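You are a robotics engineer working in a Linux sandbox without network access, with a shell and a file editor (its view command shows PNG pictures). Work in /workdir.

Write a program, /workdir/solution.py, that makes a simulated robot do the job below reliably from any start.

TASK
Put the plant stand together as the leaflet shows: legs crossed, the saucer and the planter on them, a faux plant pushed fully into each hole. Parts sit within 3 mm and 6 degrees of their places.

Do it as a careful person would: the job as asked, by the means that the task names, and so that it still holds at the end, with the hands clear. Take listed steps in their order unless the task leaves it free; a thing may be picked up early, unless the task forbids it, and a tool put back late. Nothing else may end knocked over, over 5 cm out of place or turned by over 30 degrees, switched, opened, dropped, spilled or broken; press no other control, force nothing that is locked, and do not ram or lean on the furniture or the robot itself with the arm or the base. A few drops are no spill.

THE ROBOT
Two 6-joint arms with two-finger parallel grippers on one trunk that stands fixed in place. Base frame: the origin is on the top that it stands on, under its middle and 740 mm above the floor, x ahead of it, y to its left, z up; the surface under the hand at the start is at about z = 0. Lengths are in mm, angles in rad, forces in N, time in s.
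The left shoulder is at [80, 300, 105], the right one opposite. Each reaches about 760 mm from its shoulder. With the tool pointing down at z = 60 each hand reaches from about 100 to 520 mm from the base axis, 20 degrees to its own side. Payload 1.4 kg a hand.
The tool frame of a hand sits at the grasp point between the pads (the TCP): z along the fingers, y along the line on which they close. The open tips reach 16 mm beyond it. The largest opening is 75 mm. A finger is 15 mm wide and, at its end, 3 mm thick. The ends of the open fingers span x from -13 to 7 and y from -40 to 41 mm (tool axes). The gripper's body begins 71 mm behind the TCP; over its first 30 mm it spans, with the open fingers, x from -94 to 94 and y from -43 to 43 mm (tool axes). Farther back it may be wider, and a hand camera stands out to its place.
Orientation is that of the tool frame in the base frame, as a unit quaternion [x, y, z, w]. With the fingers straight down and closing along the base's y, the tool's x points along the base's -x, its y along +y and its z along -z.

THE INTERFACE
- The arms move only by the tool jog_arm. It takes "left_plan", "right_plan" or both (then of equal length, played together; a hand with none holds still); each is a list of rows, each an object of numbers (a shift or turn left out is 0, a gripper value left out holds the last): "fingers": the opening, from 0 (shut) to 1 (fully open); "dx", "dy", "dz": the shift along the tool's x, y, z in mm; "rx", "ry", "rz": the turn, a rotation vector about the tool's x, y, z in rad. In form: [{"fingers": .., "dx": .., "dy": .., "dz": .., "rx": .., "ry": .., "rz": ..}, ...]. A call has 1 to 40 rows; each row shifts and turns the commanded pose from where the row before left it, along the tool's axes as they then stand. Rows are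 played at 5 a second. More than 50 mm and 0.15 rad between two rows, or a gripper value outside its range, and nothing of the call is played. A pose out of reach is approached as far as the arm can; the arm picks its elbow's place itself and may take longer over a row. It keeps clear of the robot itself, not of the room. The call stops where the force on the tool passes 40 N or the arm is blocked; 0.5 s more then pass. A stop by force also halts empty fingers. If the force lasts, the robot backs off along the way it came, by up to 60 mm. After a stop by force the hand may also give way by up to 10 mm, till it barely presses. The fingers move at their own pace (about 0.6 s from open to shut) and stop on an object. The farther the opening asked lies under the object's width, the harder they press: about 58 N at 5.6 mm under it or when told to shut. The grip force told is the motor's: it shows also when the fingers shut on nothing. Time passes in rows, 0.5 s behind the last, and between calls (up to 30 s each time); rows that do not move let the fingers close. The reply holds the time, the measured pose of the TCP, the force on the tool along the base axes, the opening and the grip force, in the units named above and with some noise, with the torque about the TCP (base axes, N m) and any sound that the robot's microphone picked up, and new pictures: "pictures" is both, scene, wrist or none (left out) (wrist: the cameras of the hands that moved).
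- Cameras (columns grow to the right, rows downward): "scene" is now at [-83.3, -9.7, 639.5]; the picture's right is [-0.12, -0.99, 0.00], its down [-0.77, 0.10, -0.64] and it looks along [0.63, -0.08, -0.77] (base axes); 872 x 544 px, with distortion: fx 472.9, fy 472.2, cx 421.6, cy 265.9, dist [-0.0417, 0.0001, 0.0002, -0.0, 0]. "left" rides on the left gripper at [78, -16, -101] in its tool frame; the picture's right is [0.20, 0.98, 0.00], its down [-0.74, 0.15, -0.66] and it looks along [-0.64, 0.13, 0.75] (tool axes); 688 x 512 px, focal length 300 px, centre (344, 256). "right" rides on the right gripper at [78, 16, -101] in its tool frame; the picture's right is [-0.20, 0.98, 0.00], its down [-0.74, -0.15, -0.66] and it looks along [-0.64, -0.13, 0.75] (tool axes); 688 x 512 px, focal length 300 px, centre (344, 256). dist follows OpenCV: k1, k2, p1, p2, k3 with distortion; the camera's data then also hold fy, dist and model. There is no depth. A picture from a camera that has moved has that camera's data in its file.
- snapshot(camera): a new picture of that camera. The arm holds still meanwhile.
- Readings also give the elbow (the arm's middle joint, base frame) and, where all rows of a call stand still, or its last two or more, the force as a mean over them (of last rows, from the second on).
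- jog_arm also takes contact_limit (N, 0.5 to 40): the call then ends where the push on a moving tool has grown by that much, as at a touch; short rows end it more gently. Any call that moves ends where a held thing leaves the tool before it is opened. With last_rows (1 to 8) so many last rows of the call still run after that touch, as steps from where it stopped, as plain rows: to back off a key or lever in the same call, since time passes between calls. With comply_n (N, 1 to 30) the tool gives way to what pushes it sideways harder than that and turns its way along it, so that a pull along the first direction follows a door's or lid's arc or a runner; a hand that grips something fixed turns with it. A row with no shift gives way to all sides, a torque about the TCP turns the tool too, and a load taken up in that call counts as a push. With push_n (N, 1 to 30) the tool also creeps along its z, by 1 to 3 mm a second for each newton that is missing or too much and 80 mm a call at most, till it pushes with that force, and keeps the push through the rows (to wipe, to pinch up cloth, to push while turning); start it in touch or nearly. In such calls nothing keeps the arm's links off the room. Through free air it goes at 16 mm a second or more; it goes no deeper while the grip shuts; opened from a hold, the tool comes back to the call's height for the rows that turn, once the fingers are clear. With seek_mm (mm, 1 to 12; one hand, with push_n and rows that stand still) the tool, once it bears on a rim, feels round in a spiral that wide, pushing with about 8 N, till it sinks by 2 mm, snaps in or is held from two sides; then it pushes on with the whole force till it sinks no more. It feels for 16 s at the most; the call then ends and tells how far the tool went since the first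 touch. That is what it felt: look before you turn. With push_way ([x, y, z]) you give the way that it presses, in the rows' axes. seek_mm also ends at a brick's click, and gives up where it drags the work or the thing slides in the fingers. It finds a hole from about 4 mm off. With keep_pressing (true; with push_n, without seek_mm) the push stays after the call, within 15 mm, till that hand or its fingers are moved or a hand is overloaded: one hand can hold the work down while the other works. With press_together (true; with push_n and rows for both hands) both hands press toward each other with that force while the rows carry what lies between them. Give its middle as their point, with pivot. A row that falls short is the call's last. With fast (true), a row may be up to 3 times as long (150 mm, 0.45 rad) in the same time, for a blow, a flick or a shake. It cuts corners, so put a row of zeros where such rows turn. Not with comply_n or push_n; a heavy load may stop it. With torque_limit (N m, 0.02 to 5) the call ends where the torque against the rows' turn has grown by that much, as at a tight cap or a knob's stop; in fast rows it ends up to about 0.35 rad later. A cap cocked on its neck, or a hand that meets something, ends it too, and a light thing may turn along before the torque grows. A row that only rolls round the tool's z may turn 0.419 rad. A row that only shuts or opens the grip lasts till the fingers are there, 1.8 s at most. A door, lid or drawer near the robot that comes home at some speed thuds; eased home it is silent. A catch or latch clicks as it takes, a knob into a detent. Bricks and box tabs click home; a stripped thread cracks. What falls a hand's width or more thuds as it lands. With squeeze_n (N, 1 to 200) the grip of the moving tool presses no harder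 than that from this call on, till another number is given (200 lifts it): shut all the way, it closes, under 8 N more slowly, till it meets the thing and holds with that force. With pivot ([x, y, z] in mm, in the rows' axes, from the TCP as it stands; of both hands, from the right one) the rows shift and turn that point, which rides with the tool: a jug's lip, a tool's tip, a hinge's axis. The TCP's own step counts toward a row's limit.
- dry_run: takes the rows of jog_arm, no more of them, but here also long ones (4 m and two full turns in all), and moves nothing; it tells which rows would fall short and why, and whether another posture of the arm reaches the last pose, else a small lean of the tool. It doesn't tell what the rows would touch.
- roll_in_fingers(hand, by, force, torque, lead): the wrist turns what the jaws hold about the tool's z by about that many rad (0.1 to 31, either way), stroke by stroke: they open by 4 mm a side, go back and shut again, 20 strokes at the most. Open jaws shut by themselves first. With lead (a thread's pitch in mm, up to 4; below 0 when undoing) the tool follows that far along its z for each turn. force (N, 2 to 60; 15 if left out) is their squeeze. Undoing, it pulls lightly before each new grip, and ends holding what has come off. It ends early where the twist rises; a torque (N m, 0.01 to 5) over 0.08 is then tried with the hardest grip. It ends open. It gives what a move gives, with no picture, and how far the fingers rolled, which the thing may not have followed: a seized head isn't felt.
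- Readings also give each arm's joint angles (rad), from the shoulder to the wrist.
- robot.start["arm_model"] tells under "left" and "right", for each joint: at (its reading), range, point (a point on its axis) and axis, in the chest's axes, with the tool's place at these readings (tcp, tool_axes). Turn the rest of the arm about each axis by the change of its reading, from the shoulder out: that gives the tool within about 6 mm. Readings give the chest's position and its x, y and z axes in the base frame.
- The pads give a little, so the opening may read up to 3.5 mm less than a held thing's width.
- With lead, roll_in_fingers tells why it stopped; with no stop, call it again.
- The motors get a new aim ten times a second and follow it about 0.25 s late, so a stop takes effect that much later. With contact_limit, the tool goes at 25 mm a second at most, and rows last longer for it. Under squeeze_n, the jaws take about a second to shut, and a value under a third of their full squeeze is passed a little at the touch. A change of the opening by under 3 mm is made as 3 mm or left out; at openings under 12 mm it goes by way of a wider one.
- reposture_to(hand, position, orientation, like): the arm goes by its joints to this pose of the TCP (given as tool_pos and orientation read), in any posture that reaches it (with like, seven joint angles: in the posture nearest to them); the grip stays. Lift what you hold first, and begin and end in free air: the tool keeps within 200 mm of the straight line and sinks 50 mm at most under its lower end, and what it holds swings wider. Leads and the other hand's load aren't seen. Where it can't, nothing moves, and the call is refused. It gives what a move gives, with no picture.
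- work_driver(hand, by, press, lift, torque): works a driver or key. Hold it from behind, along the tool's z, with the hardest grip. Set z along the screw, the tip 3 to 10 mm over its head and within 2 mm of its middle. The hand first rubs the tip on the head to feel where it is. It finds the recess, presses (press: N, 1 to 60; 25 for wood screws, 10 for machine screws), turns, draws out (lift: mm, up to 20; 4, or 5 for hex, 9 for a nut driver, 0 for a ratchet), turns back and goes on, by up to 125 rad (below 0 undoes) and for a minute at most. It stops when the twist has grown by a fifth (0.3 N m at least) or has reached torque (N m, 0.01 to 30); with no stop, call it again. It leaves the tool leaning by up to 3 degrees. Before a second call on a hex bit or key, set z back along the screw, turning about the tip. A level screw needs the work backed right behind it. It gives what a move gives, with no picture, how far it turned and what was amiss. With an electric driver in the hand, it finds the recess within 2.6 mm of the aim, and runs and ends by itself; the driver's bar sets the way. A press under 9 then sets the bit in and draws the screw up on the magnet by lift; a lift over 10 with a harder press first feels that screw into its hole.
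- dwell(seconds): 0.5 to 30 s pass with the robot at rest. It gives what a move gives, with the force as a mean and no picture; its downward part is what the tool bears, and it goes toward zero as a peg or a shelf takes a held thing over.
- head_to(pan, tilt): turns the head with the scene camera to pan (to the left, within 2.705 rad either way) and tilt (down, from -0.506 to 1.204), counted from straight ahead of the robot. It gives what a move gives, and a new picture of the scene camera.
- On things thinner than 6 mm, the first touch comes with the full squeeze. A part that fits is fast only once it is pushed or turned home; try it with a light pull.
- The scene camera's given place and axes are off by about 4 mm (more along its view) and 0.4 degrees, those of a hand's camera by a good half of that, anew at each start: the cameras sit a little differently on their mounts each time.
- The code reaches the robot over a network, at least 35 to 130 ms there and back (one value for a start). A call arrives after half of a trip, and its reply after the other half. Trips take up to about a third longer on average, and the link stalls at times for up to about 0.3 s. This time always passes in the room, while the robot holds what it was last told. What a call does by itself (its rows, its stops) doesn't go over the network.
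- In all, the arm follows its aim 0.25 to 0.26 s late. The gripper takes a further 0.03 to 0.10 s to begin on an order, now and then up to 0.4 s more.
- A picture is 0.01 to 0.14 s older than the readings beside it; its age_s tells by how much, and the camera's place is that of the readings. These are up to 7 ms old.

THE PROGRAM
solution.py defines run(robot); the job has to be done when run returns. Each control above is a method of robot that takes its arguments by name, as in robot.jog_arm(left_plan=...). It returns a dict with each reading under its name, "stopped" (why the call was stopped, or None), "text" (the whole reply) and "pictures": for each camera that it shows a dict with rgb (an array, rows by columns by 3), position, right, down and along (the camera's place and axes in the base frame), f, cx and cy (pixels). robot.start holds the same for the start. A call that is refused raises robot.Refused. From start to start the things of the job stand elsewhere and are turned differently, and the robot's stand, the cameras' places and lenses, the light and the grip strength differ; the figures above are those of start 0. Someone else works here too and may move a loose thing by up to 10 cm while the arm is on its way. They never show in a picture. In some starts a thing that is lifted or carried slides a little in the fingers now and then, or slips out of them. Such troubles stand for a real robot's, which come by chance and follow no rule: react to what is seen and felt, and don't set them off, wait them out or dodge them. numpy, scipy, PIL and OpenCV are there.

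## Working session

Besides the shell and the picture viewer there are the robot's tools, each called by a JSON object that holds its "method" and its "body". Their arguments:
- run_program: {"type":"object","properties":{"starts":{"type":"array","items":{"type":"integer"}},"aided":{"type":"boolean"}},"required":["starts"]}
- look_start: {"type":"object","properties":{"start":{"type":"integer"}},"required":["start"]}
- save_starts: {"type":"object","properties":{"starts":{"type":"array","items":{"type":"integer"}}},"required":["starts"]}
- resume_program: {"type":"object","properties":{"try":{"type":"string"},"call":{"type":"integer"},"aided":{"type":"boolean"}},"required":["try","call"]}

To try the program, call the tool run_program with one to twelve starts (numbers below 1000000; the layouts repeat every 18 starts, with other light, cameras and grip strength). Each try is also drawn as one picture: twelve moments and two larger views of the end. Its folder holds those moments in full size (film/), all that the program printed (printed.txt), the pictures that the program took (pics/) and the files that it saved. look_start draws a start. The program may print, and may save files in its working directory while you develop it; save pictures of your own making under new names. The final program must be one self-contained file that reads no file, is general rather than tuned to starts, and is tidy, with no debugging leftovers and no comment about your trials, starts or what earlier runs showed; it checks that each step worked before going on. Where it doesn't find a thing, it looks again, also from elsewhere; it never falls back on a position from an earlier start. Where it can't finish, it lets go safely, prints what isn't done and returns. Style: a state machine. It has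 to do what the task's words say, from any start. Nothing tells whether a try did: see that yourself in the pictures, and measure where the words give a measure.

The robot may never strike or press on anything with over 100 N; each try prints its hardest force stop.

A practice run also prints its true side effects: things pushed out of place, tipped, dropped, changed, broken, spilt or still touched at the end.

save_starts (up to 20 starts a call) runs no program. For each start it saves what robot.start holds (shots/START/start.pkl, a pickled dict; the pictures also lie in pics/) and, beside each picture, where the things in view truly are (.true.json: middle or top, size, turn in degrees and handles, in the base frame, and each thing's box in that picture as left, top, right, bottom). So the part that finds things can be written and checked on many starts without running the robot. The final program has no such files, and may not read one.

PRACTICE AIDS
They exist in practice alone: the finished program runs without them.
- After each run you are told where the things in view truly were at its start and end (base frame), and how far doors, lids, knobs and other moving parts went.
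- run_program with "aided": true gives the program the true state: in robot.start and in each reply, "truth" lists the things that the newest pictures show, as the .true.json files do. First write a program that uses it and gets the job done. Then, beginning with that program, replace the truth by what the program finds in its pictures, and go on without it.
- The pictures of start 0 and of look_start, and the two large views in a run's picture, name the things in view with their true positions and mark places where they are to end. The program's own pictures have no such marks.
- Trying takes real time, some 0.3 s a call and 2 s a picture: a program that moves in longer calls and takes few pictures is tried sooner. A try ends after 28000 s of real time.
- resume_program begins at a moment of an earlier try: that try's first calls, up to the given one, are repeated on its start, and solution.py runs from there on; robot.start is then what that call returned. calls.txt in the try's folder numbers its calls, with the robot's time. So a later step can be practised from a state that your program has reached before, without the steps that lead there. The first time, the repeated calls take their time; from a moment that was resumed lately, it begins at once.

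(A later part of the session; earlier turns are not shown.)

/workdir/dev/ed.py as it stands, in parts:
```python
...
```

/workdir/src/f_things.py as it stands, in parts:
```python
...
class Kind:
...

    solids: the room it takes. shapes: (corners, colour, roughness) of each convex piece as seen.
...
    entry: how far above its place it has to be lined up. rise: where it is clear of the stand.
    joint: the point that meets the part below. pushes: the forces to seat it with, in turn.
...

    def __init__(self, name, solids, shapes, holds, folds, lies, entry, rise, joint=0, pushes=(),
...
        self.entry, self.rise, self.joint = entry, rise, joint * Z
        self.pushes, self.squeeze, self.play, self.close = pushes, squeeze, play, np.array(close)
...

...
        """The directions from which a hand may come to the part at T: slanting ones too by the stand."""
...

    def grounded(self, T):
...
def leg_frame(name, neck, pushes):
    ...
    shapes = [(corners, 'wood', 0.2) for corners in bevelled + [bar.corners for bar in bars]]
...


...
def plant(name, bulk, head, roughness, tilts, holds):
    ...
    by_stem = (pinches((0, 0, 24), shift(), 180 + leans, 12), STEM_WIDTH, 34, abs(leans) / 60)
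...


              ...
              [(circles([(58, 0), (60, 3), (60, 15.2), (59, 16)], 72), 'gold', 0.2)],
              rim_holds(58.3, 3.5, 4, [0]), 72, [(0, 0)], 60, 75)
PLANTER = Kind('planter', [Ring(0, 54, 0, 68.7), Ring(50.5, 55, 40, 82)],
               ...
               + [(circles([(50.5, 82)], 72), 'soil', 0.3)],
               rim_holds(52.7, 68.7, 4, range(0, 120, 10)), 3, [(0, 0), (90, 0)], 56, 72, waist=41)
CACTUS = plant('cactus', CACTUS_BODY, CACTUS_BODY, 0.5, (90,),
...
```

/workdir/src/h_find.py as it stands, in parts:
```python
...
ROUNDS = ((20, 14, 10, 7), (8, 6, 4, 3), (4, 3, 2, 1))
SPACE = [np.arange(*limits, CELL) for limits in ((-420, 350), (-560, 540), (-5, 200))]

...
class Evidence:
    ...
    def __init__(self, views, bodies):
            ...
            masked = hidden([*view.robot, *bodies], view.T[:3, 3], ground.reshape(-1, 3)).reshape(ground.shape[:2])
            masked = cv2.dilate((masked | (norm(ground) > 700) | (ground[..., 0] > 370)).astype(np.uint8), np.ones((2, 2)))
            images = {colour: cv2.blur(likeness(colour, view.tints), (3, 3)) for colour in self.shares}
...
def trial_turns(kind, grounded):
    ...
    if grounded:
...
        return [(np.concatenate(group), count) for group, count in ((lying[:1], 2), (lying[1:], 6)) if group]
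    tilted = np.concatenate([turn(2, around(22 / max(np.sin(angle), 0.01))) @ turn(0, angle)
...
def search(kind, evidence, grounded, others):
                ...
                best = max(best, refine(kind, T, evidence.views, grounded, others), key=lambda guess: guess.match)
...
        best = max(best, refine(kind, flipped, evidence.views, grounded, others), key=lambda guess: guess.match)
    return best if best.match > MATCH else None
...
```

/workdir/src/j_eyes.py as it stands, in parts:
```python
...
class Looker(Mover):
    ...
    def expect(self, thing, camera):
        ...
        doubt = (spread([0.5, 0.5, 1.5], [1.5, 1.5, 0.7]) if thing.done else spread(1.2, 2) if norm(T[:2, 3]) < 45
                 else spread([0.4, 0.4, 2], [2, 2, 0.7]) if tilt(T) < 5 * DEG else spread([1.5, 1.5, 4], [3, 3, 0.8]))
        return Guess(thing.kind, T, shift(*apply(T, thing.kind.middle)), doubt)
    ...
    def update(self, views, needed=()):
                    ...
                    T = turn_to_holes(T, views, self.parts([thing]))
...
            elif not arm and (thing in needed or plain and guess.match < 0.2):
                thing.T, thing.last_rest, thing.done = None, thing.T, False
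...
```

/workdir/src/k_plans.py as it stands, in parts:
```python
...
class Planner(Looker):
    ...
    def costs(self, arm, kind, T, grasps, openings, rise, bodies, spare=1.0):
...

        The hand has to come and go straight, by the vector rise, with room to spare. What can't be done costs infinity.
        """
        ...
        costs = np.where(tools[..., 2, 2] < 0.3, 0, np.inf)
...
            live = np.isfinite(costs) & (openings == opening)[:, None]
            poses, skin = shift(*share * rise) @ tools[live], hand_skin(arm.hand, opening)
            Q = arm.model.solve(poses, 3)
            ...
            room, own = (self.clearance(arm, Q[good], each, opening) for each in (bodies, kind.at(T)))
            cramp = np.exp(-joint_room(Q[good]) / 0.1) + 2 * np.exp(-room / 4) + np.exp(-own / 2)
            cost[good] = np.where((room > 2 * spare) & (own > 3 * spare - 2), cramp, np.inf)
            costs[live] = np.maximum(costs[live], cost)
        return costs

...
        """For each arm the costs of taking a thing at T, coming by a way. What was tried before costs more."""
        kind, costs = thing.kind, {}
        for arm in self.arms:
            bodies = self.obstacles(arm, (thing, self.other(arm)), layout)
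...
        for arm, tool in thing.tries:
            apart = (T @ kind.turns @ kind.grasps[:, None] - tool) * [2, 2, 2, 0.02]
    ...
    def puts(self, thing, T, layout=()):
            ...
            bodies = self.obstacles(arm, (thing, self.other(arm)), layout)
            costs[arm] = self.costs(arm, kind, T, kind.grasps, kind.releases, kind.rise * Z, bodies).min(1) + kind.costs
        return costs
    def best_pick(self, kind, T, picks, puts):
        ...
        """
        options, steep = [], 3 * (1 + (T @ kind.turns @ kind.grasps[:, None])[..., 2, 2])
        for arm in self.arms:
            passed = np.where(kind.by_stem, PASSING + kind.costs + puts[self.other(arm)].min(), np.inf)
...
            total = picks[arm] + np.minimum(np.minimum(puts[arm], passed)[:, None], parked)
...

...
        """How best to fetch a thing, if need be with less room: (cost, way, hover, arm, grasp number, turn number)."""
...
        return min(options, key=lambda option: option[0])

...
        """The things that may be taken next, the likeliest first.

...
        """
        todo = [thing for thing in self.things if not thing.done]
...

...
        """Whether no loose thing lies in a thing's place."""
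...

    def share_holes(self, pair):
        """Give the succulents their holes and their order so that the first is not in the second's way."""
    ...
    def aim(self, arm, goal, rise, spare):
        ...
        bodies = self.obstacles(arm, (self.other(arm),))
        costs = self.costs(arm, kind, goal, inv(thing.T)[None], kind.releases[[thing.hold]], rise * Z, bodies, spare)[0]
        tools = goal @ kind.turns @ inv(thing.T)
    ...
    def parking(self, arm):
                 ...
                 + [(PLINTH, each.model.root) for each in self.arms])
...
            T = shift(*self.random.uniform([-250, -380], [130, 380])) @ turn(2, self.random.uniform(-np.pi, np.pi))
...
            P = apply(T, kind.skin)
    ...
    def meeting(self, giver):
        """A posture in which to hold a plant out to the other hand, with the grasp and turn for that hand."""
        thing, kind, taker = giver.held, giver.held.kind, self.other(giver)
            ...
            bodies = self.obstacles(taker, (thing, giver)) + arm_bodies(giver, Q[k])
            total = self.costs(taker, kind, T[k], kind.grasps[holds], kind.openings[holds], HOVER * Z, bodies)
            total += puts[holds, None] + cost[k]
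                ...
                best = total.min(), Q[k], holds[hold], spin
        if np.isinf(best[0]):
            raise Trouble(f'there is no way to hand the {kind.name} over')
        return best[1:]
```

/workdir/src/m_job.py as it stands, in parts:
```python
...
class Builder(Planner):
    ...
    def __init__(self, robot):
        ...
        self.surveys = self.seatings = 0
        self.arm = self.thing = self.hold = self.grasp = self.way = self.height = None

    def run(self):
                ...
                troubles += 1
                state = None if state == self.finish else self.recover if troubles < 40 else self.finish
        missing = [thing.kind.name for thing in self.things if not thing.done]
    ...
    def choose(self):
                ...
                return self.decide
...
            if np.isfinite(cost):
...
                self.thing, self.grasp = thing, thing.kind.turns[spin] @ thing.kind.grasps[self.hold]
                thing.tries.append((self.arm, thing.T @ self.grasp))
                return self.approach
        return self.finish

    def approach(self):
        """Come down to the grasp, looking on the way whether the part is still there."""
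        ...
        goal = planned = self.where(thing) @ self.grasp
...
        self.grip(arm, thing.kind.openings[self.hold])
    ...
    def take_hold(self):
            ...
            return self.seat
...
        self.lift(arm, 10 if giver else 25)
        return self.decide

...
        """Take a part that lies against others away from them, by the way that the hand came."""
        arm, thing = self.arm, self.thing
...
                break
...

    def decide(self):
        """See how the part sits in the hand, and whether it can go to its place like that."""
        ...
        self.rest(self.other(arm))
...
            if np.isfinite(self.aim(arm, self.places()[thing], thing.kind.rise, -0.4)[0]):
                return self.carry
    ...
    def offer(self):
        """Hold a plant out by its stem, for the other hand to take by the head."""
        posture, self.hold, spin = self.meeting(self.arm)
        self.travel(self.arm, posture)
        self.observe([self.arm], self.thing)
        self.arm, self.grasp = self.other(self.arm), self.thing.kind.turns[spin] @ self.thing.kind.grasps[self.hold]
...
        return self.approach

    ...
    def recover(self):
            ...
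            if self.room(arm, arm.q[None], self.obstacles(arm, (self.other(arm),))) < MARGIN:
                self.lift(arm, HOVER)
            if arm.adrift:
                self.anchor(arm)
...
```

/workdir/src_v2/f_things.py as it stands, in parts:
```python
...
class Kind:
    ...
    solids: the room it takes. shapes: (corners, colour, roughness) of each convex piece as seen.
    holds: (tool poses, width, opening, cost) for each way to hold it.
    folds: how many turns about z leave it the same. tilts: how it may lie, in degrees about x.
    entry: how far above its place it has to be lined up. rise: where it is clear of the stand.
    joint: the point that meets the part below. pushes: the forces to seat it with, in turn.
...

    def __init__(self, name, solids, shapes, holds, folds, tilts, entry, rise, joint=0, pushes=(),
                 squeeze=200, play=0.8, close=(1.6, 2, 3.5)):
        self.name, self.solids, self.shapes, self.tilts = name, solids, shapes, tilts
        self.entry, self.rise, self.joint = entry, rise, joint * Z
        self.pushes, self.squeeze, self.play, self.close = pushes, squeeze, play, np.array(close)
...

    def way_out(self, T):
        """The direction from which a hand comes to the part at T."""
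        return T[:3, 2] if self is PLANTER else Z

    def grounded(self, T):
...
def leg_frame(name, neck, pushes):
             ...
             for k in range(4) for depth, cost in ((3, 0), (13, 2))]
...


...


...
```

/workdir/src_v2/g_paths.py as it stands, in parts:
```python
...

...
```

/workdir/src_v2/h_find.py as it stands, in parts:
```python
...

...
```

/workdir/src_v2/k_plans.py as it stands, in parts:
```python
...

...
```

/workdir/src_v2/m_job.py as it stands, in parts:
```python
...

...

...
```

```bash
cd /workdir/dev; export OMP_NUM_THREADS=1 OPENBLAS_NUM_THREADS=1; rm -rf ../src_v2; cp -r ../src ../src_v2; python3 - <<'E'
from ed import *
# things
sub('f_things.py',"""    folds: how many turns about z leave it the same. tilts: how it may lie, in degrees about x.
""","""    folds: how many turns about z leave it the same. lies: how it may lie, in degrees about x and y.
    waist: the height about which it looks much the same when upside down, if it does.
""")
sub('f_things.py',"""holds, folds, tilts, entry, rise, joint=0, pushes=(),
                 squeeze=200, play=0.8, close=(1.6, 2, 3.5)):
        self.name, self.solids, self.shapes, self.tilts = name, solids, shapes, tilts
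""","""holds, folds, lies, entry, rise, joint=0, pushes=(),
                 squeeze=200, play=0.8, close=(1.6, 2, 3.5), waist=None):
        self.name, self.solids, self.shapes, self.waist = name, solids, shapes, waist
        self.lies = [turn(0, x * DEG) @ turn(1, y * DEG) for x, y in lies]
""")
sub('f_things.py',"""    def way_out(self, T):
        \"\"\"The direction from which a hand comes to the part at T.\"\"\"
        return T[:3, 2] if self is PLANTER else Z
""","""    def ways_out(self, T):
        \"\"\"The directions from which a hand may come to the part at T: slanting ones too by the stand.\"\"\"
        outward = apply(T, self.middle) * [1, 1, 0]
        slants = (1.5, 0.6, 0.2) if 25 < norm(outward) < 170 else ()
        return [T[:3, 2] if self is PLANTER else Z] + [unit(unit(outward) + slant * Z) for slant in slants]
""")
sub('f_things.py',"""    holds = [(pinches((69.5, 0, 108), turn(2, k * np.pi / 2), AROUND, depth), 16, 40, 0.3 * (k % 2) + cost)
             for k in range(4) for depth, cost in ((3, 0), (13, 2))]
    return Kind(name, posts + bars, shapes, holds, 2, (0, 90, -90, 180), 25, 90, 46, pushes)
""","""    holds = [(pinches((69.5, 0, z), turn(2, k * np.pi / 2), AROUND, depth), 16, 40, 0.3 * (k % 2) + cost)
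             for k in range(4) for z, depth, cost in ((108, 3, 0), (108, 12, 2), (17, 10, np.inf))]
    return Kind(name, posts + bars, shapes, holds, 2, [(0, 0), (90, 0), (180, 0), (0, 90)], 25, 90, 46, pushes, waist=52.7)
""")
sub('f_things.py',"""    return Kind(name, stalk + [Hull(circles(bulk, 16))], shapes, holds + [by_stem], 36, tilts, 22, 45,
                pushes=(12, 20, 28), squeeze=20, play=1.3, close=(4.5, 2, 8))
""","""    to_shift = (pinches((0, 0, 13), shift(), range(90, 181, 15), 12), 6, 22, np.inf)
    return Kind(name, stalk + [Hull(circles(bulk, 16))], shapes, holds + [by_stem, to_shift], 36,
                [(angle, 0) for angle in tilts], 22, 45, pushes=(12, 20, 28), squeeze=20, play=1.3, close=(4.5, 2, 8))
""")
sub('f_things.py',"72, (0,), 60, 75)","72, [(0, 0)], 60, 75)")
sub('f_things.py',"3, (0, 90), 56, 72)","3, [(0, 0), (90, 0)], 56, 72, waist=41)")
sub('f_things.py',"holds: (tool poses, width, opening, cost) for each way to hold it.","holds: (tool poses, width, opening, cost of putting it in place so) for each way to hold it.")
# finder
sub('h_find.py',"""        lying = [turn(2, around(8, 1 if angle % 180 else len(kind.turns))) @ turn(0, angle * DEG) for angle in kind.tilts]
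""","""        lying = [turn(2, around(8, len(kind.turns) if abs(R[2, 2]) > 0.999 else 1)) @ R for R in kind.lies]
""")
between('h_find.py',"    if kind is PLANTER and 0.25 < best.match","        best = max(best, refine(kind, flipped","""    if kind.waist and best.match > 0.25:
        flipped = best.T @ shift(z=2 * kind.waist) @ turn(1, np.pi)
""")
sub('h_find.py',"((-400, 260), (-560, 500), (-5, 220))","((-420, 350), (-560, 540), (-5, 200))")
sub('h_find.py',"(ground[..., 0] > 340)","(ground[..., 0] > 370)")
# eyes
sub('j_eyes.py',"else spread([2, 2, 4], [3, 3, 1.5]))","else spread([1.5, 1.5, 4], [3, 3, 0.8]))")
sub('j_eyes.py',"""                thing.T = inv(arm.T) @ T if arm else T
""","""                thing.T = inv(arm.T) @ T if arm else raised(T, max((thing.kind.grounded(T) - T)[2, 3] - 2, 0))
""")
# plans
sub('k_plans.py',"The hand has to come and go straight, by rise, with room to spare.","The hand has to come and go straight, by the vector rise, with room to spare.")
sub('k_plans.py',"for height, opening in product((0, rise, 0.5 * rise, 0.2 * rise), np.unique(openings)):","for share, opening in product((0, 1, 0.5, 0.2), np.unique(openings)):")
sub('k_plans.py',"shift(*height * kind.way_out(T)) @ tools[live]","shift(*share * rise) @ tools[live]")
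between('k_plans.py',"    def picks(","        for arm, tool in thing.tries","""    def picks(self, thing, T, layout=(), spare=1.0, way=Z):
        \"\"\"For each arm the costs of taking a thing at T, coming by a way. What was tried before costs more.\"\"\"
        kind, costs = thing.kind, {}
        for arm in self.arms:
            bodies = self.obstacles(arm, (thing, self.other(arm)), layout)
            costs[arm] = self.costs(arm, kind, T, kind.grasps, kind.openings, HOVER * spare * way, bodies, spare)
""")
sub('k_plans.py',"kind.releases, kind.rise, bodies)","kind.releases, kind.rise * Z, bodies)")
sub('k_plans.py',"kind.releases[[thing.hold]], rise, bodies, spare)","kind.releases[[thing.hold]], rise * Z, bodies, spare)")
sub('k_plans.py',"kind.openings[holds], HOVER, bodies)","kind.openings[holds], HOVER * Z, bodies)")
sub('k_plans.py',"parked = PARKING + steep + 3 * kind.by_stem[:, None]","parked = PARKING + steep + 3 * (kind.by_stem | np.isinf(kind.costs))[:, None]")
sub('k_plans.py',"""    def share_holes(""","""    def fetching(self, thing):
        \"\"\"How best to fetch a thing, if need be with less room: (cost, way, hover, arm, grasp number, turn number).\"\"\"
        kind, options = thing.kind, [(np.inf,)]
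        puts = self.puts(thing, self.places()[thing]) if self.due(thing) else dict.fromkeys(self.arms, np.inf + kind.costs)
        gaps = lambda way: distance(self.parts([thing]), apply(shift(*np.outer(way, (0, 15, 30, 45))) @ thing.T, kind.skin)).min(1)
        for spare, (k, way) in product((1, 0.65, 0.35), enumerate(kind.ways_out(thing.T))):
            extra = 4 * (1 - spare) + 0.3 * k + 5 * (gaps(way).min() < min(gaps(way)[0], 0) - 1)
            if min(option[0] for option in options) > extra + (PASSING if self.due(thing) else PARKING) + 2:
                cost, *choice = self.best_pick(kind, thing.T, self.picks(thing, thing.T, (), spare, way), puts)
                options.append((cost + extra, way, HOVER * spare, *choice))
        return min(options, key=lambda option: option[0])

    def agenda(self):
        \"\"\"The things that may be taken next, the likeliest first.

        These are: what is in the stand's way, what is due, and what lies close to that.
        \"\"\"
        todo = [thing for thing in self.things if not thing.done]
        due = [thing for thing in todo if self.due(thing)]
        later = [thing for thing in todo if thing not in due and len(thing.tries) < 5]
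        yield from (thing for thing in later if self.in_the_way(thing))
        loose = [thing for thing in due if thing.kind is SUCCULENT and not self.engaged(thing)]
        if len(loose) == 2:
            due.sort(key=self.share_holes(loose).__ne__)
        yield from (thing for thing in due if len(thing.tries) < 14)
        yield from (thing for thing in later if distance(due[0].kind.at(due[0].T), apply(thing.T, thing.kind.skin), 100.0).min() < 90)

    def vacant(self, thing):
        \"\"\"Whether no loose thing lies in a thing's place.\"\"\"
        loose = self.parts([other for other in self.things if other.done or other is thing or self.engaged(other)])
        return distance(loose, apply(self.places()[thing], thing.kind.skin)).min() > 3

    def share_holes(""")
sub('k_plans.py',"due.sort(key=self.share_holes(loose).__ne__)","first = self.share_holes(loose)\n            due.sort(key=lambda thing: thing is not first)")
sub('k_plans.py',"""        lying = pose(None if kind in (SAUCER, PLANTER) else thing.last_rest[:3, :3]) @ shift(*-kind.middle)
        for _ in range(1500):
""","""        lies = [pose(thing.last_rest[:3, :3])] if kind is SUCCULENT else kind.lies[:1 + (kind in (NOTCHED, CROSSING))]
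        for k in range(1500):
""")
sub('k_plans.py',"T = kind.grounded(T @ lying)","T = kind.grounded(T @ lies[k % len(lies)] @ shift(*-kind.middle))")
# job
between('m_job.py',"        todo = [thing for thing in self.things if not thing.done]","    def approach","""        for thing in self.agenda():
            cost, *choice = self.fetching(thing)
            if np.isfinite(cost):
                self.way, self.height, self.arm, self.hold, spin = choice
                self.thing, self.grasp = thing, thing.kind.turns[spin] @ thing.kind.grasps[self.hold]
                thing.tries.append((self.arm, thing.T @ self.grasp))
                return self.approach
        return self.finish

""")
sub('m_job.py',"self.grasp = self.height = None","self.grasp = self.way = self.height = None")
sub('m_job.py',"away = lambda length: shift(*length * thing.kind.way_out(self.where(thing))) @ goal","away = lambda length: shift(*length * self.way) @ goal")
sub('m_job.py',"""        self.lift(arm, 10 if giver else 25)
""","""        self.draw_out()
        self.lift(arm, 10 if giver else 25)
""")
sub('m_job.py',"""    def decide(self):""","""    def draw_out(self):
        \"\"\"Take a part that lies against others away from them, by the way that the hand came.\"\"\"
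        arm, thing = self.arm, self.thing
        for length in np.arange(0, 60, 5.0):
            poses = shift(*length * self.way) @ raised(self.where(thing), np.array([0, 12, 25]))
            if distance(self.parts([thing]), apply(poses, thing.kind.skin)).min() > 8:
                break
        if length and self.way[2] < 0.99:
            self.glide(arm, shift(*min(length, self.height) * self.way + 2 * Z) @ arm.T, 8, False)

    def decide(self):""")
sub('m_job.py',"if thing.match > FAINT and self.due(thing):\n","if thing.match > FAINT and self.due(thing) and self.vacant(thing) and np.isfinite(thing.kind.costs[thing.hold]):\n")
sub('m_job.py',"        self.height = HOVER\n        return self.approach","        self.way, self.height = Z, HOVER\n        return self.approach")
sub('m_job.py',"troubles < 30","troubles < 40")
E
grep -n "def distance" -A22 ../src/e_solids.py; grep -n "^def shift" -A8 ../src/a_geometry.py
cat > mc.py <<'E'
from sim import *
import io,contextlib
def trial(seed,which):
    r=np.random.default_rng(seed); n=int(r.integers(18)); d=Dry(n)
    k={'frame':1,'notched':0,'saucer':2,'planter':3,'succ':5,'cactus':6}[which]
    for t in d.things[:k]: t.T=d.places()[t]; t.done=True
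    t=d.things[k]; kind=t.kind; others=d.fixtures+d.parts([t])+[(PLINTH,a.model.root) for a in d.arms]
    while True:
        R=kind.lies[r.integers(len(kind.lies))]; near=r.random()<.6
        xy=r.normal(0,90,2) if near else r.uniform([-260,-380],[200,380])
        T=kind.grounded(shift(*xy)@turn(2,r.uniform(0,7))@R@shift(*-kind.middle))
        if distance(others,apply(T,kind.skin)).min()>1 and distance(kind.at(T),np.concatenate([apply(u.T,u.kind.skin) for u in d.things if u is not t])).min()>1: break
    t.T=T; choose=d.choose; tag=f'{which} s{seed} L{n} {apply(T,kind.middle).round()} t{tilt(T)/DEG:.0f} y{np.arctan2(T[1,2],T[0,2])/DEG:.0f}'
    def stop():
        d.judge()
        if t.done or len(d.log)>14: return None
        return choose()
    d.choose=stop; out=io.StringIO(); t0=time.time()
    with contextlib.redirect_stdout(out): d.run()
    tr=[l for l in out.getvalue().split('\n')[:-2]]
    return t.done,f"{tag} {' | '.join(d.log)[:150]} {tr[:2]} {time.time()-t0:.0f}s",len(d.log),tr
if __name__=='__main__':
  for which in sys.argv[1].split(','):
    res=[trial(s,which) for s in eval(sys.argv[2])]
    for ok,line,n,tr in res:
        if not ok or n>5 or tr or len(sys.argv)>3: print('ok  ' if ok else 'FAIL',line)
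    print(which,sum(r[0] for r in res),'of',len(res),flush=True)
E
(timeout 550 python mc.py cactus,planter "range(30)" > o1.txt 2>&1 & timeout 550 python mc.py succ,frame "range(30)" > o2.txt 2>&1; wait); cat o1.txt o2.txt
```

```text
11:    def distance(self, P):
12-        return (P @ self.planes[:, :3].T + self.planes[:, 3]).max(-1)
13-
14-    def blocks(self, eye, P):
15-        a, b = (Q @ self.planes[:, :3].T + self.planes[:, 3] for Q in (eye, P))
16-        t = a / np.where(a == b, 1e-9, a - b)
17-        return np.where(a >= b, t, 0).max(-1).clip(0) < np.where(a < b, t, 1).min(-1).clip(None, 1)
18-
19-    def skin(self, pitch):
20-        """Points on the surface, about pitch apart."""
21-        edges, faces = [self.corners], []
22-        for triangle in self.corners[self.faces]:
23-            n = int(2 * np.ptp(triangle, axis=0).max() / pitch) + 2
24-            share = np.array([(i, j, n - i - j) for i in range(n + 1) for j in range(n + 1 - i)]) / n
25-            edges.append(share[share.min(1) == 0] @ triangle)
26-            faces.append(share @ triangle)
27-        P = np.concatenate(edges + faces)
28-        return P[np.unique(np.floor(P / pitch), axis=0, return_index=True)[1]]
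29-
30-
31-def box(x, y, z):
32-    return Hull(list(product(x, y, z)))
33-
--
48:    def distance(self, P):
49-        r, z = norm(P[..., :2]), P[..., 2]
50-        across = np.maximum(r - self.radius, self.bore - r if self.bore else -np.inf)
51-        along = np.maximum(self.bottom - z, z - self.top)
52-        return np.hypot(across.clip(0), along.clip(0)) + np.maximum(across, along).clip(None, 0)
53-
54-    def blocks(self, eye, P):
55-        d = P - eye + 1e-9
56-        a, b = (d[:, :2]**2).sum(1), d[:, :2] @ eye[:2]
57-        root = np.sqrt(np.maximum(b * b - a * (eye[:2] @ eye[:2] - self.radius**2), 0))
58-        low, high = np.sort([(z - eye[2]) / d[:, 2] for z in (self.bottom, self.top)], 0)
59-        enter, leave = np.maximum((-b - root) / a, low).clip(0), np.minimum((root - b) / a, high).clip(None, 1)
60-        widest = np.maximum(*(norm(eye[:2] + t[:, None] * d[:, :2]) for t in (enter, leave)))
61-        return (enter < leave) & (widest > self.bore)
62-
63-    def skin(self, pitch):
64-        P = []
65-        for r in np.linspace(self.radius, self.bore, int((self.radius - self.bore) / pitch) + 1):
66-            levels = np.linspace(self.bottom, self.top, int((self.top - self.bottom) / pitch) * (r == self.radius) + 2)
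67-            P.append(circles([(r, z) for z in levels], int(2 * np.pi * r / pitch) + 4))
68-        return np.concatenate(P)
69-
70-
71:def distance(bodies, P, reach=25.0):
72-    """The distance of points from the nearest of some (solid, pose) pairs, as far as reach."""
73-    flat = P.reshape(-1, 3)
74-    out, (x, y, z) = np.full(len(flat), reach), np.array(flat.T, np.float32, order='C')
75-    for solid, T in bodies:
76-        corners = apply(T, solid.corners)
77-        low, high = corners.min(0) - reach, corners.max(0) + reach
78-        near = np.flatnonzero((x > low[0]) & (x < high[0]) & (y > low[1]) & (y < high[1]) & (z < high[2]) & (z > low[2]))
79-        if len(near):
80-            out[near] = np.minimum(out[near], solid.distance(apply(inv(T), flat[near])))
81-    return out.reshape(P.shape[:-1])
82-
83-
84-def hidden(bodies, eye, P, slack=1.5):
85-    """Which points some (solid, pose) pairs hide from the eye."""
86-    P, out = P + slack * unit(eye - P), np.zeros(len(P), bool)
87-    for solid, T in bodies:
88-        out |= solid.blocks(apply(inv(T), eye), apply(inv(T), P))
89-    return out
90-
91-
92-# A finger by its sections: z, its back edge's x and its thickness.
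93-FINGER_SECTIONS = ((15.4, -6, 2.8), (-14, -29, 7.2), (-36, -56, 17), (-58, -94, 25), (-70, -94, 25))
32:def shift(x=0.0, y=0.0, z=0.0):
33-    return pose(None, np.stack(np.broadcast_arrays(x, y, z), -1))
34-
35-
36-def turn(axis, angle):
37-    """The turn about the x, y or z axis (0, 1, 2) as a pose."""
38-    angle = np.asarray(angle, float)
39-    i, j = (axis + 1) % 3, (axis + 2) % 3
40-    T = np.zeros(angle.shape + (4, 4))
FAIL cactus s7 L17 [44. 32. 15.] t90 y12  [] 2s
FAIL cactus s11 L2 [110. -46.  15.] t90 y-31  [] 2s
FAIL cactus s29 L16 [-15. -15.  15.] t90 y-38  [] 1s
cactus 27 of 30
FAIL planter s1 L8 [-194.  341.   49.] t90 y35 cact:R 90/0 c9.5 | PARK[ 88. -75.] [] 6s
ok   planter s4 L13 [-180.  282.   41.] t0 y0 cact:L 60/31 c11.0 | PARK[92. 83.] | plan:L 20/20 c1.1 ['park: no free way for the left arm'] 15s
FAIL planter s6 L8 [ 152. -335.   49.] t90 y6 cact:R 90/0 c9.5 | PARK[ 88. -75.] [] 6s
ok   planter s9 L7 [-149.   59.   55.] t90 y-163 cact:L 150/71 cinf | PARK[-35. 249.] | plan:R 30/61 c1.1 ['park: no free way for the left arm'] 19s
FAIL planter s10 L13 [-156.  268.   55.] t90 y33 cact:L 60/31 c11.0 | PARK[ -2. 214.] | cact:L 90/3 c9.8 | PARK[ 37. 136.] | cact:L 90/2 c9.7 | PARK[ 68. 134.] ['park: no free way for the left arm'] 17s
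ok   planter s17 L13 [-205.   83.   35.] t0 y0 cact:L 60/31 c11.0 | PARK[118. 257.] | plan:L 20/20 c1.0 ['park: no free way for the left arm'] 13s
ok   planter s18 L16 [-202.   96.   49.] t90 y-134 cact:L 90/20 c12.9 | PARK[-98. 158.] | plan:R 50/82 | plan:R 50/75 | plan:R 50/82 | plan:R 50/75 | plan:R 20/87 c12.3 | PARK[-173.  124.] | plan:R 50/ ['approach: no free way for the right arm', 'approach: no free way for the right arm'] 37s
FAIL planter s19 L10 [-238. -312.   49.] t90 y-145 succ1:R 170/3 c12.1 | PARK[-200. -199.] | succ1:R 170/3 c12.1 | PARK[-242. -185.] | succ1:R 170/6 c12.1 | PARK[-243. -162.] | succ1:L 160/9 c12.1 | PA [] 38s
ok   planter s22 L13 [ 125. -341.   41.] t0 y0 cact:L 60/31 c11.0 | PARK[118. 257.] | plan:R 40/40 c1.2 ['park: no free way for the left arm'] 13s
FAIL planter s23 L0 [-201. -294.   49.] t90 y172 cact:R 60/30 c10.7 | PARK[  61. -115.] | succ1:R 0/0 c9.0 | PARK[-205.  -34.] | succ2:L 40/40 c9.8 | PARK[-231. -106.] [] 12s
FAIL planter s25 L9 [ 102. -288.   55.] t90 y1 cact:R 70/20 c9.7 | PARK[-15. 229.] [] 3s
FAIL planter s28 L11 [  92. -356.   49.] t90 y-70  [] 1s
planter 23 of 30
FAIL succ s1 L8 [-194.  341.   17.] t125 y35 cact:L 140/50 c5.8 | OFFER[-120.  -75.  176.] t61 | cact:R 30/91 c5.8 [] 9s
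FAIL succ s3 L14 [ 38. -51.  28.] t0 y0 cact:R 105/25 c13.2 | PARK[-280.   15.] | cact:L 70/21 c2.4 [] 17s
FAIL succ s15 L16 [-102. -346.   21.] t150 y139 succ2:R 150/0 c12.1 ['offer: there is no way to hand the succulent over', 'offer: there is no way to hand the succulent over'] 7s
FAIL succ s21 L5 [  67. -312.   21.] t150 y163 succ2:R 150/10 c12.2 ['offer: there is no way to hand the succulent over', 'offer: there is no way to hand the succulent over'] 6s
succ 26 of 30
```

```bash
cd /workdir/dev; export OMP_NUM_THREADS=1 OPENBLAS_NUM_THREADS=1; python3 - <<'E'
from ed import *
sub('g_paths.py',"""    def rest(self, arm):""","""    def back_away(self, arm, height, way):
        \"\"\"Raise the tool. Where something is above it, first draw it back: by a given way or a better one.\"\"\"
        ways = np.array([Z, way, unit(way + Z), -arm.T[:3, 2], unit(unit(arm.T[:3, 3] * [1, 1, 0]) + 0.3 * Z)])
        Q = arm.model.solve(shift(*(ways[:, None] * np.arange(10, 61, 10)[:, None]).reshape(-1, 3).T) @ arm.T)
        rooms, reached = np.full(len(Q), -30.0), joint_room(Q) > 0
        rooms[reached] = self.room(arm, Q[reached], self.obstacles(arm, (self.other(arm),)))
        rooms, reached = rooms.reshape(5, 6), reached.reshape(5, 6)
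        best = np.argmax(rooms.clip(None, 5).sum(1) - np.arange(5))
        if best and reached[best].all() and (rooms[0, reached[0]] < 2).sum() > 1:
            self.glide(arm, shift(*60 * ways[best]) @ arm.T, 8, False)
            height = max(height - 60 * ways[best, 2], 0)
        self.lift(arm, height)

    def rest(self, arm):""")
between('m_job.py',"    def draw_out","    def decide","")
sub('m_job.py',"""        self.draw_out()
        self.lift(arm, 10 if giver else 25)
""","""        self.back_away(arm, 10 if giver else 25, self.way)
""")
sub('m_job.py',"                self.lift(arm, HOVER)\n            if arm.adrift","                self.back_away(arm, HOVER, self.way)\n            if arm.adrift")
sub('m_job.py',"self.grasp = self.way = self.height = None","self.grasp = None\n        self.way, self.height = Z, HOVER")
sub('m_job.py',"""        posture, self.hold, spin = self.meeting(self.arm)
""","""        meeting = self.meeting(self.arm)
        if not meeting:
            return self.park
        posture, self.hold, spin = meeting
""")
sub('k_plans.py',"""        if np.isinf(best[0]):
            raise Trouble(f'there is no way to hand the {kind.name} over')
""","")
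sub('k_plans.py',"with the grasp and turn for that hand.","with that hand's grasp and turn, if any.")
E
python3 - <<'E'
s=open('/workdir/dev/mc.py').read()
s=s.replace("""    for t in d.things[:k]: t.T=d.places()[t]; t.done=True
    t=d.things[k];""","""    import copy
    if (n,k) not in CACHE:
        ch=d.choose
        def upto():
            d.judge(); return None if sum(t.done for t in d.things)>=k else ch()
        d.choose=upto
        with contextlib.redirect_stdout(io.StringIO()): d.run()
        del d.choose; CACHE[n,k]=[(t.T,t.done,t.hole) for t in d.things]; d=Dry(n)
    for t,c in zip(d.things,CACHE[n,k]): t.T,t.done,t.hole=c
    t=[t for t in d.things if not t.done][0] if k else d.things[0];""").replace("def trial","CACHE={}\ndef trial").replace("n=int(r.integers(18))","n=int(r.choice([0,5,7,8,13,16]))")
open('/workdir/dev/mc.py','w').write(s)
E
(timeout 570 python mc.py succ,saucer "range(30)" > o1.txt 2>&1 & timeout 570 python mc.py frame "range(30)" all > o2.txt 2>&1; wait); cat o1.txt o2.txt
```

```text
FAIL succ s3 L13 [ 38. -51.  28.] t0 y0 cact:L 70/21 c2.5 [] 6s
ok   succ s15 L16 [-102. -346.   21.] t150 y139 succ2:R 150/0 c12.1 | OFFER[ -91. -355.   70.] t150 | PARK[ -22. -251.] | succ2:L 180/31 c5.0 | OFFER[ -63. -231.  205.] t85 | succ2:R 30/56 c5.0 [] 16s
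FAIL succ s16 L8 [94. 93. 23.] t125 y159 cact:L 50/38 c1.9 [] 3s
ok   succ s21 L5 [  67. -312.   21.] t150 y163 succ2:R 150/10 c12.2 | OFFER[  80. -316.   70.] t150 | PARK[  53. -220.] | succ2:L 180/31 c5.7 | OFFER[  32. -346.  191.] t83 | succ2:R 50/37 c5.7 [] 12s
succ 28 of 30
ok   saucer s16 L8 [94. 93.  8.] t0 y0 sauc:L 20/20 c1.7 ['carry: no free way for the left arm'] 6s
saucer 30 of 30
FAIL frame s0 L16 [-84. 378.  56.] t180 y-57 cact:R 90/0 c9.4 | PARK[  36. -175.] | cros:L 170/10 | cros:L 160/20 c10.0 | PARK[-82. 379.] | cros:L 150/27 c10.4 | PARK[-82. 379.] | cros:L 140/41 c ['approach: no free way for the left arm'] 15s
FAIL frame s1 L7 [-194.  341.   62.] t180 y35 cact:R 110/20 c9.6 | PARK[  74. -117.] | cros:L 160/20 | cros:L 160/20 | cros:L 140/40 c10.0 | PARK[-193.  338.] | cros:R 150/33 c10.0 | PARK[-193.  3 ['approach: no free way for the left arm', 'approach: no free way for the left arm'] 25s
ok   frame s2 L16 [70. 25. 78.] t90 y-96 cact:R 90/0 c9.4 | PARK[  36. -175.] | cros:R 40/50 c0.2 [] 4s
ok   frame s3 L13 [-32. -25.   8.] t90 y145 cact:L 100/10 c9.5 | PARK[  4. 160.] | cros:R 70/20 cinf ['carry: no free way for the right arm'] 11s
FAIL frame s4 L13 [-172.   99.   78.] t90 y71 cact:L 90/0 c9.3 | PARK[  4. 160.] | cros:R 140/50 c9.7 | PARK[-193.   40.] | cros:R 160/69 c12.5 | PARK[-193.   39.] | cros:R 130/37 c12.8 | PARK[-19 ['approach: no free way for the left arm'] 19s
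ok   frame s5 L13 [-79.  -5.  62.] t0 y0 cact:R 70/22 cinf | PARK[ 107. -100.] | cros:R 60/60 c0.1 [] 6s
FAIL frame s6 L7 [-230.  -12.   56.] t180 y-180 cact:R 110/20 c9.6 | PARK[  74. -117.] | cros:R 160/20 | cros:L 130/50 | cros:R 160/20 c10.4 | PARK[-229.  -11.] | cros:L 170/13 c10.0 | PARK[-229.  - ['approach: no free way for the right arm', 'approach: no free way for the left arm'] 26s
FAIL frame s7 L16 [  97. -209.   62.] t180 y30 cact:R 90/0 c9.4 | PARK[-121.    6.] | cact:L 110/21 c10.1 | PARK[-138.   99.] | cros:R 160/20 c10.4 | PARK[  98. -208.] | cros:R 150/28 c10.5 | PARK[ [] 16s
ok   frame s8 L13 [ -4. 130.  78.] t90 y-118 cact:L 80/10 c9.4 | PARK[107. -97.] | cros:R 40/50 c0.4 [] 6s
ok   frame s9 L7 [-149.   59.   78.] t90 y-73 cact:R 105/15 c12.5 | PARK[-276.  235.] | cros:R 30/60 c0.1 ['park: no free way for the right arm'] 12s
FAIL frame s10 L13 [-193.  187.   72.] t90 y56 cact:L 90/0 c9.3 | PARK[  4. 160.] | cros:L 110/20 | cros:L 130/40 | cros:L 100/10 | cros:L 130/40 | cros:L 100/10 | cros:L 130/40 | cros:L 100/10 | c ['approach: no free way for the left arm', 'approach: no free way for the left arm'] 78s
ok   frame s11 L0 [110. -46.  62.] t0 y0 cact:L 120/30 c9.9 | PARK[-180.  -20.] | cros:R 50/50 c0.1 [] 4s
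ok   frame s12 L8 [  45. -172.   62.] t0 y0 cact:R 90/0 c9.3 | PARK[-138.   68.] | cact:L 100/11 c9.8 | PARK[ 27. 140.] | cros:L 30/30 c0.2 [] 6s
FAIL frame s13 L16 [-259.  312.   72.] t90 y35 cact:R 90/0 c9.4 | PARK[  36. -175.] | cros:L 110/20 c9.4 | PARK[-311.  275.] | cros:L 120/26 c11.8 | PARK[-311.  274.] | cros:L 120/22 c14.3 | PARK[- ['park: the left arm cannot go straight there', 'park: the left arm cannot go straight there'] 28s
FAIL frame s14 L0 [-142. -263.   78.] t90 y-103 cact:R 80/10 c9.5 | PARK[  61. -115.] | cros:L 160/70 | cros:L 140/50 c12.5 | PARK[-128. -202.] | cros:R 60/31 c12.5 | PARK[-129. -202.] | cros:L 160/ ['approach: no free way for the left arm'] 21s
FAIL frame s15 L16 [-102. -346.   62.] t180 y139 cact:R 90/0 c9.4 | PARK[  36. -175.] | cros:R 160/20 | cros:R 160/20 c9.7 | PARK[-100. -345.] | cros:R 130/48 | cros:R 150/31 c9.6 | PARK[ -97. -346.] ['approach: no free way for the right arm', 'approach: no free way for the right arm'] 21s
FAIL frame s16 L8 [94. 93. 62.] t180 y159 cact:R 90/0 c9.3 | PARK[ 88. -75.] | cros:L 160/20 c12.4 | PARK[95. 93.] | cros:L 160/18 c12.5 | PARK[95. 92.] | cros:R 150/30 c12.4 | PARK[96. 92.] | [] 20s
ok   frame s17 L13 [ -49. -113.   78.] t90 y86 cact:L 90/10 c10.2 | PARK[-33. 164.] | cros:L 70/90 c2.6 [] 8s
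FAIL frame s18 L16 [ 97. -47.  62.] t180 y161 cact:R 90/0 c9.4 | PARK[  36. -175.] | cros:R 130/50 | cros:L 170/10 c12.2 | PARK[ 98. -48.] | cros:L 150/28 | cros:L 150/28 c12.4 | PARK[ 98. -48.] | ['approach: no free way for the right arm', 'approach: no free way for the left arm'] 21s
FAIL frame s19 L8 [98. -7. 78.] t90 y15 cact:R 90/0 c9.3 | PARK[  36. -175.] | cros:L 130/40 c9.6 | PARK[ 38. -23.] | cros:R 140/49 c9.7 | PARK[ 37. -23.] | cros:L 120/28 c12.0 | PARK[ 37. - [] 18s
ok   frame s20 L16 [ 114. -376.   56.] t0 y0 cact:R 90/0 c9.4 | PARK[  75. -117.] | cros:L 60/60 c0.1 [] 3s
ok   frame s21 L5 [  67. -312.   78.] t90 y-107 cact:L 90/10 c10.0 | PARK[109. 160.] | cros:R 60/30 c9.4 | PARK[  33. -198.] | cros:L 30/30 c0.1 [] 4s
ok   frame s22 L13 [ 125. -341.   56.] t0 y0 cact:L 90/0 c9.3 | PARK[  4. 160.] | cros:R 60/60 c0.1 [] 5s
FAIL frame s23 L0 [-201. -294.   56.] t180 y172 cact:R 80/10 c9.5 | PARK[  61. -115.] | cros:R 160/20 c10.1 | PARK[-199. -298.] | cros:R 150/23 c9.9 | PARK[-197. -295.] | cros:R 150/22 c11.4 | PARK[ [] 22s
FAIL frame s24 L7 [-220.  184.   62.] t180 y-121 cact:R 110/20 c9.6 | PARK[  74. -117.] | cros:L 160/20 | cros:R 160/20 | cros:L 130/50 | cros:R 130/50 c9.8 | PARK[-220.  185.] | cros:L 140/40 | cros ['approach: no free way for the left arm', 'approach: no free way for the right arm'] 38s
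ok   frame s25 L8 [ -48. -205.   62.] t0 y0 cact:R 90/0 c9.3 | PARK[ 106. -101.] | cros:R 60/60 c0.1 [] 5s
ok   frame s26 L16 [-182.   41.    8.] t90 y-19 cact:R 90/0 c9.4 | PARK[  36. -175.] | cros:R 80/10 c3.2 [] 3s
FAIL frame s27 L0 [ 87. -97.  62.] t180 y-77 cact:L 110/20 c9.7 | PARK[-31. 165.] | cros:R 150/30 c9.6 | PARK[ 88. -97.] | cros:L 150/28 c12.4 | PARK[ 88. -98.] | cros:R 160/18 | cros:R 150/28 c1 ['approach: no free way for the left arm'] 25s
FAIL frame s28 L8 [  92. -356.   72.] t90 y20 cact:R 90/0 c9.3 | PARK[ 88. -75.] | cros:R 120/30 c9.2 | PARK[  33. -377.] | cros:R 160/68 c11.4 | PARK[  32. -377.] | cros:R 120/27 c11.8 | PARK[  3 [] 14s
FAIL frame s29 L16 [ 174. -135.   62.] t180 y108 cact:R 90/0 c9.4 | PARK[  36. -175.] | cros:L 160/20 | cros:R 150/30 c10.2 | PARK[ 175. -135.] | cros:R 130/49 | cros:L 140/40 c10.6 | PARK[ 175. -135 ['approach: no free way for the left arm', 'approach: no free way for the right arm'] 20s
frame 13 of 30
```

```bash
cd /workdir/dev; export OMP_NUM_THREADS=1 OPENBLAS_NUM_THREADS=1; python3 - <<'E'
from ed import *
sub('f_things.py',"""    def ways_out(self, T):""","""    def rests(self, T):
        \"\"\"The turns in which the part may be set down for a while, after it lay at T.\"\"\"
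        return np.array([pose(T[:3, :3])] if self is SUCCULENT else self.lies[:1 + (self in (NOTCHED, CROSSING))])

    def ways_out(self, T):""")
sub('k_plans.py',"lies = [pose(thing.last_rest[:3, :3])] if kind is SUCCULENT else kind.lies[:1 + (kind in (NOTCHED, CROSSING))]","lies = kind.rests(thing.last_rest)")
sub('k_plans.py',"""        options, steep = [], 3 * (1 + (T @ kind.turns @ kind.grasps[:, None])[..., 2, 2])
""","""        slant = lambda poses: 1 + (poses @ kind.turns @ kind.grasps[:, None])[..., 2, 2]
        parked = PARKING + 3 * slant(T) + 20 * slant(kind.rests(T)[:, None, None]).min((0, 2))[:, None]**2
        parked += 3 * (kind.by_stem | np.isinf(kind.costs))[:, None]
        options = []
""")
sub('k_plans.py',"""            parked = PARKING + steep + 3 * (kind.by_stem | np.isinf(kind.costs))[:, None]
""","")
sub('k_plans.py',"+ np.exp(-own / 2)\n","+ np.exp(-own / 2)\n            cramp += 4 * np.exp(-own / 6) * (share == 1)\n")
E
(timeout 570 python mc.py frame "range(0,30,2)" > o1.txt 2>&1 & timeout 570 python mc.py frame "range(1,30,2)" > o2.txt 2>&1; wait); cat o1.txt o2.txt | cut -c1-260
```

```text
FAIL frame s0 L16 [-84. 378.  56.] t180 y-57 cact:R 90/0 c9.4 | PARK[  36. -175.] | cros:L 140/40 | cros:L 140/40 | cros:L 140/40 | cros:L 140/40 | cros:L 140/40 | cros:L 140/40 | cros:L 150/30 | ['approach: no free way for the left arm', 'approach: no free wa
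FAIL frame s4 L13 [-172.   99.   78.] t90 y71 cact:L 90/0 c9.3 | PARK[  4. 160.] | cros:L 60/30 | cros:L 60/30 | cros:L 60/30 | cros:L 60/30 c27.5 ['approach: no free way for the left arm', 'approach: no free way for the left arm'] 41s
FAIL frame s6 L7 [-230.  -12.   56.] t180 y-180 cact:R 110/20 c9.7 | PARK[  74. -117.] | cros:R 140/40 | cros:L 140/40 c15.4 | PARK[-229.  -13.] | cros:R 140/39 | cros:R 150/31 | cros:L 150/31 | cro ['approach: no free way for the right arm', 'approach: no fre
FAIL frame s10 L13 [-193.  187.   72.] t90 y56 cact:L 90/0 c9.3 | PARK[  4. 160.] | cros:L 110/20 | cros:L 130/40 | cros:L 100/10 | cros:L 130/40 | cros:L 100/10 | cros:L 130/40 | cros:L 100/10 | c ['approach: no free way for the left arm', 'approach: no free 
ok   frame s14 L0 [-142. -263.   78.] t90 y-103 cact:R 80/10 c9.5 | PARK[  61. -115.] | cros:R 50/40 c15.1 | PARK[-129. -202.] | cros:R 40/49 c17.9 | PARK[ -23. -203.] | cros:L 50/49 | cros:R 50/48  ['approach: no free way for the right arm', 'approach: no fre
FAIL frame s16 L8 [94. 93. 62.] t180 y159 cact:R 90/0 c9.3 | PARK[ 88. -75.] | cros:L 120/60 c34.4 | PARK[95. 93.] | cros:L 120/58 c34.4 | PARK[95. 92.] | cros:R 110/66 c34.4 | PARK[96. 93.] | [] 21s
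FAIL frame s18 L16 [ 97. -47.  62.] t180 y161 cact:R 90/0 c9.4 | PARK[  36. -175.] | cros:L 120/60 c14.7 | PARK[ 97. -48.] | cros:R 120/59 c14.6 | PARK[ 98. -47.] | cros:L 130/48 c17.5 | PARK[ 98. [] 14s
FAIL frame s24 L7 [-220.  184.   62.] t180 y-121 cact:R 110/20 c9.7 | PARK[  74. -117.] | cros:R 120/60 c13.9 | PARK[-220.  185.] | cros:L 120/62 c14.0 | PARK[-218.  185.] | cros:L 120/62 c14.0 | PAR [] 11s
FAIL frame s28 L8 [  92. -356.   72.] t90 y20 cact:R 90/0 c9.3 | PARK[ 88. -75.] | cros:R 120/30 c29.8 | PARK[  33. -377.] | cros:R 150/58 c32.0 | PARK[  32. -377.] | cros:R 110/17 c32.6 | PARK[   [] 15s
frame 7 of 15
FAIL frame s1 L7 [-194.  341.   62.] t180 y35 cact:R 110/20 c9.7 | PARK[  74. -117.] | cros:R 120/60 c13.7 | PARK[-194.  342.] | cros:L 140/39 | cros:L 140/41 c13.8 | PARK[-191.  341.] | cros:R 13 ['approach: no free way for the left arm', 'approach: no free w
ok   frame s3 L13 [-32. -25.   8.] t90 y145 cact:L 100/10 c9.5 | PARK[  4. 160.] | cros:R 70/20 cinf ['carry: no free way for the right arm'] 11s
FAIL frame s7 L16 [  97. -209.   62.] t180 y30 cact:R 90/0 c9.4 | PARK[-121.    6.] | cact:L 110/21 c10.2 | PARK[-138.   99.] | cros:R 120/60 c14.4 | PARK[  98. -209.] | cros:R 120/58 c14.4 | PARK[ [] 17s
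ok   frame s9 L7 [-149.   59.   78.] t90 y-73 cact:R 105/15 c12.6 | PARK[-276.  235.] | cros:R 40/50 c0.2 ['park: no free way for the right arm'] 10s
FAIL frame s13 L16 [-259.  312.   72.] t90 y35 cact:R 90/0 c9.4 | PARK[  36. -175.] | cros:L 110/20 c29.9 | PARK[-311.  275.] | cros:L 120/26 c32.4 | PARK[-311.  274.] | cros:L 120/22 c35.0 | PARK[ ['park: the left arm cannot go straight there', 'park: the lef
FAIL frame s15 L16 [-102. -346.   62.] t180 y139 cact:R 90/0 c9.4 | PARK[  36. -175.] | cros:L 120/60 c13.9 | PARK[-101. -347.] | cros:R 120/59 c13.9 | PARK[-100. -345.] | cros:R 120/60 c14.0 | PARK[ [] 12s
FAIL frame s19 L8 [98. -7. 78.] t90 y15 cact:R 90/0 c9.3 | PARK[  74. -117.] | cros:R 110/90 c13.1 | PARK[ 38. -23.] | cros:R 100/90 c13.1 | PARK[ 37. -23.] | cros:L 120/89 c13.3 | PARK[ 37. [] 22s
ok   frame s21 L5 [  67. -312.   78.] t90 y-107 cact:L 90/10 c10.0 | PARK[109. 160.] | cros:R 30/60 c11.4 | PARK[  84. -253.] | cros:R 40/49 c12.0 | PARK[   7. -195.] | cros:L 40/41 c0.2 [] 6s
FAIL frame s23 L0 [-201. -294.   56.] t180 y172 cact:R 80/10 c9.5 | PARK[  61. -115.] | cros:R 140/40 c16.0 | PARK[-199. -290.] | cros:R 140/39 c19.2 | PARK[-198. -286.] | cros:L 140/38 c16.6 | PARK ['park: the left arm does not reach there', 'park: the left a
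FAIL frame s27 L0 [ 87. -97.  62.] t180 y-77 cact:L 110/20 c9.7 | PARK[-31. 165.] | cros:R 140/40 c15.0 | PARK[ 88. -97.] | cros:L 120/60 c16.3 | PARK[ 88. -98.] | cros:L 130/49 c16.7 | PARK[ 89. [] 21s
FAIL frame s29 L16 [ 174. -135.   62.] t180 y108 cact:R 90/0 c9.4 | PARK[  36. -175.] | cros:L 120/60 c14.4 | PARK[ 175. -136.] | cros:L 100/79 c15.1 | PARK[ 175. -136.] | cros:L 130/48 c17.9 | PARK[ [] 9s
frame 7 of 15
```

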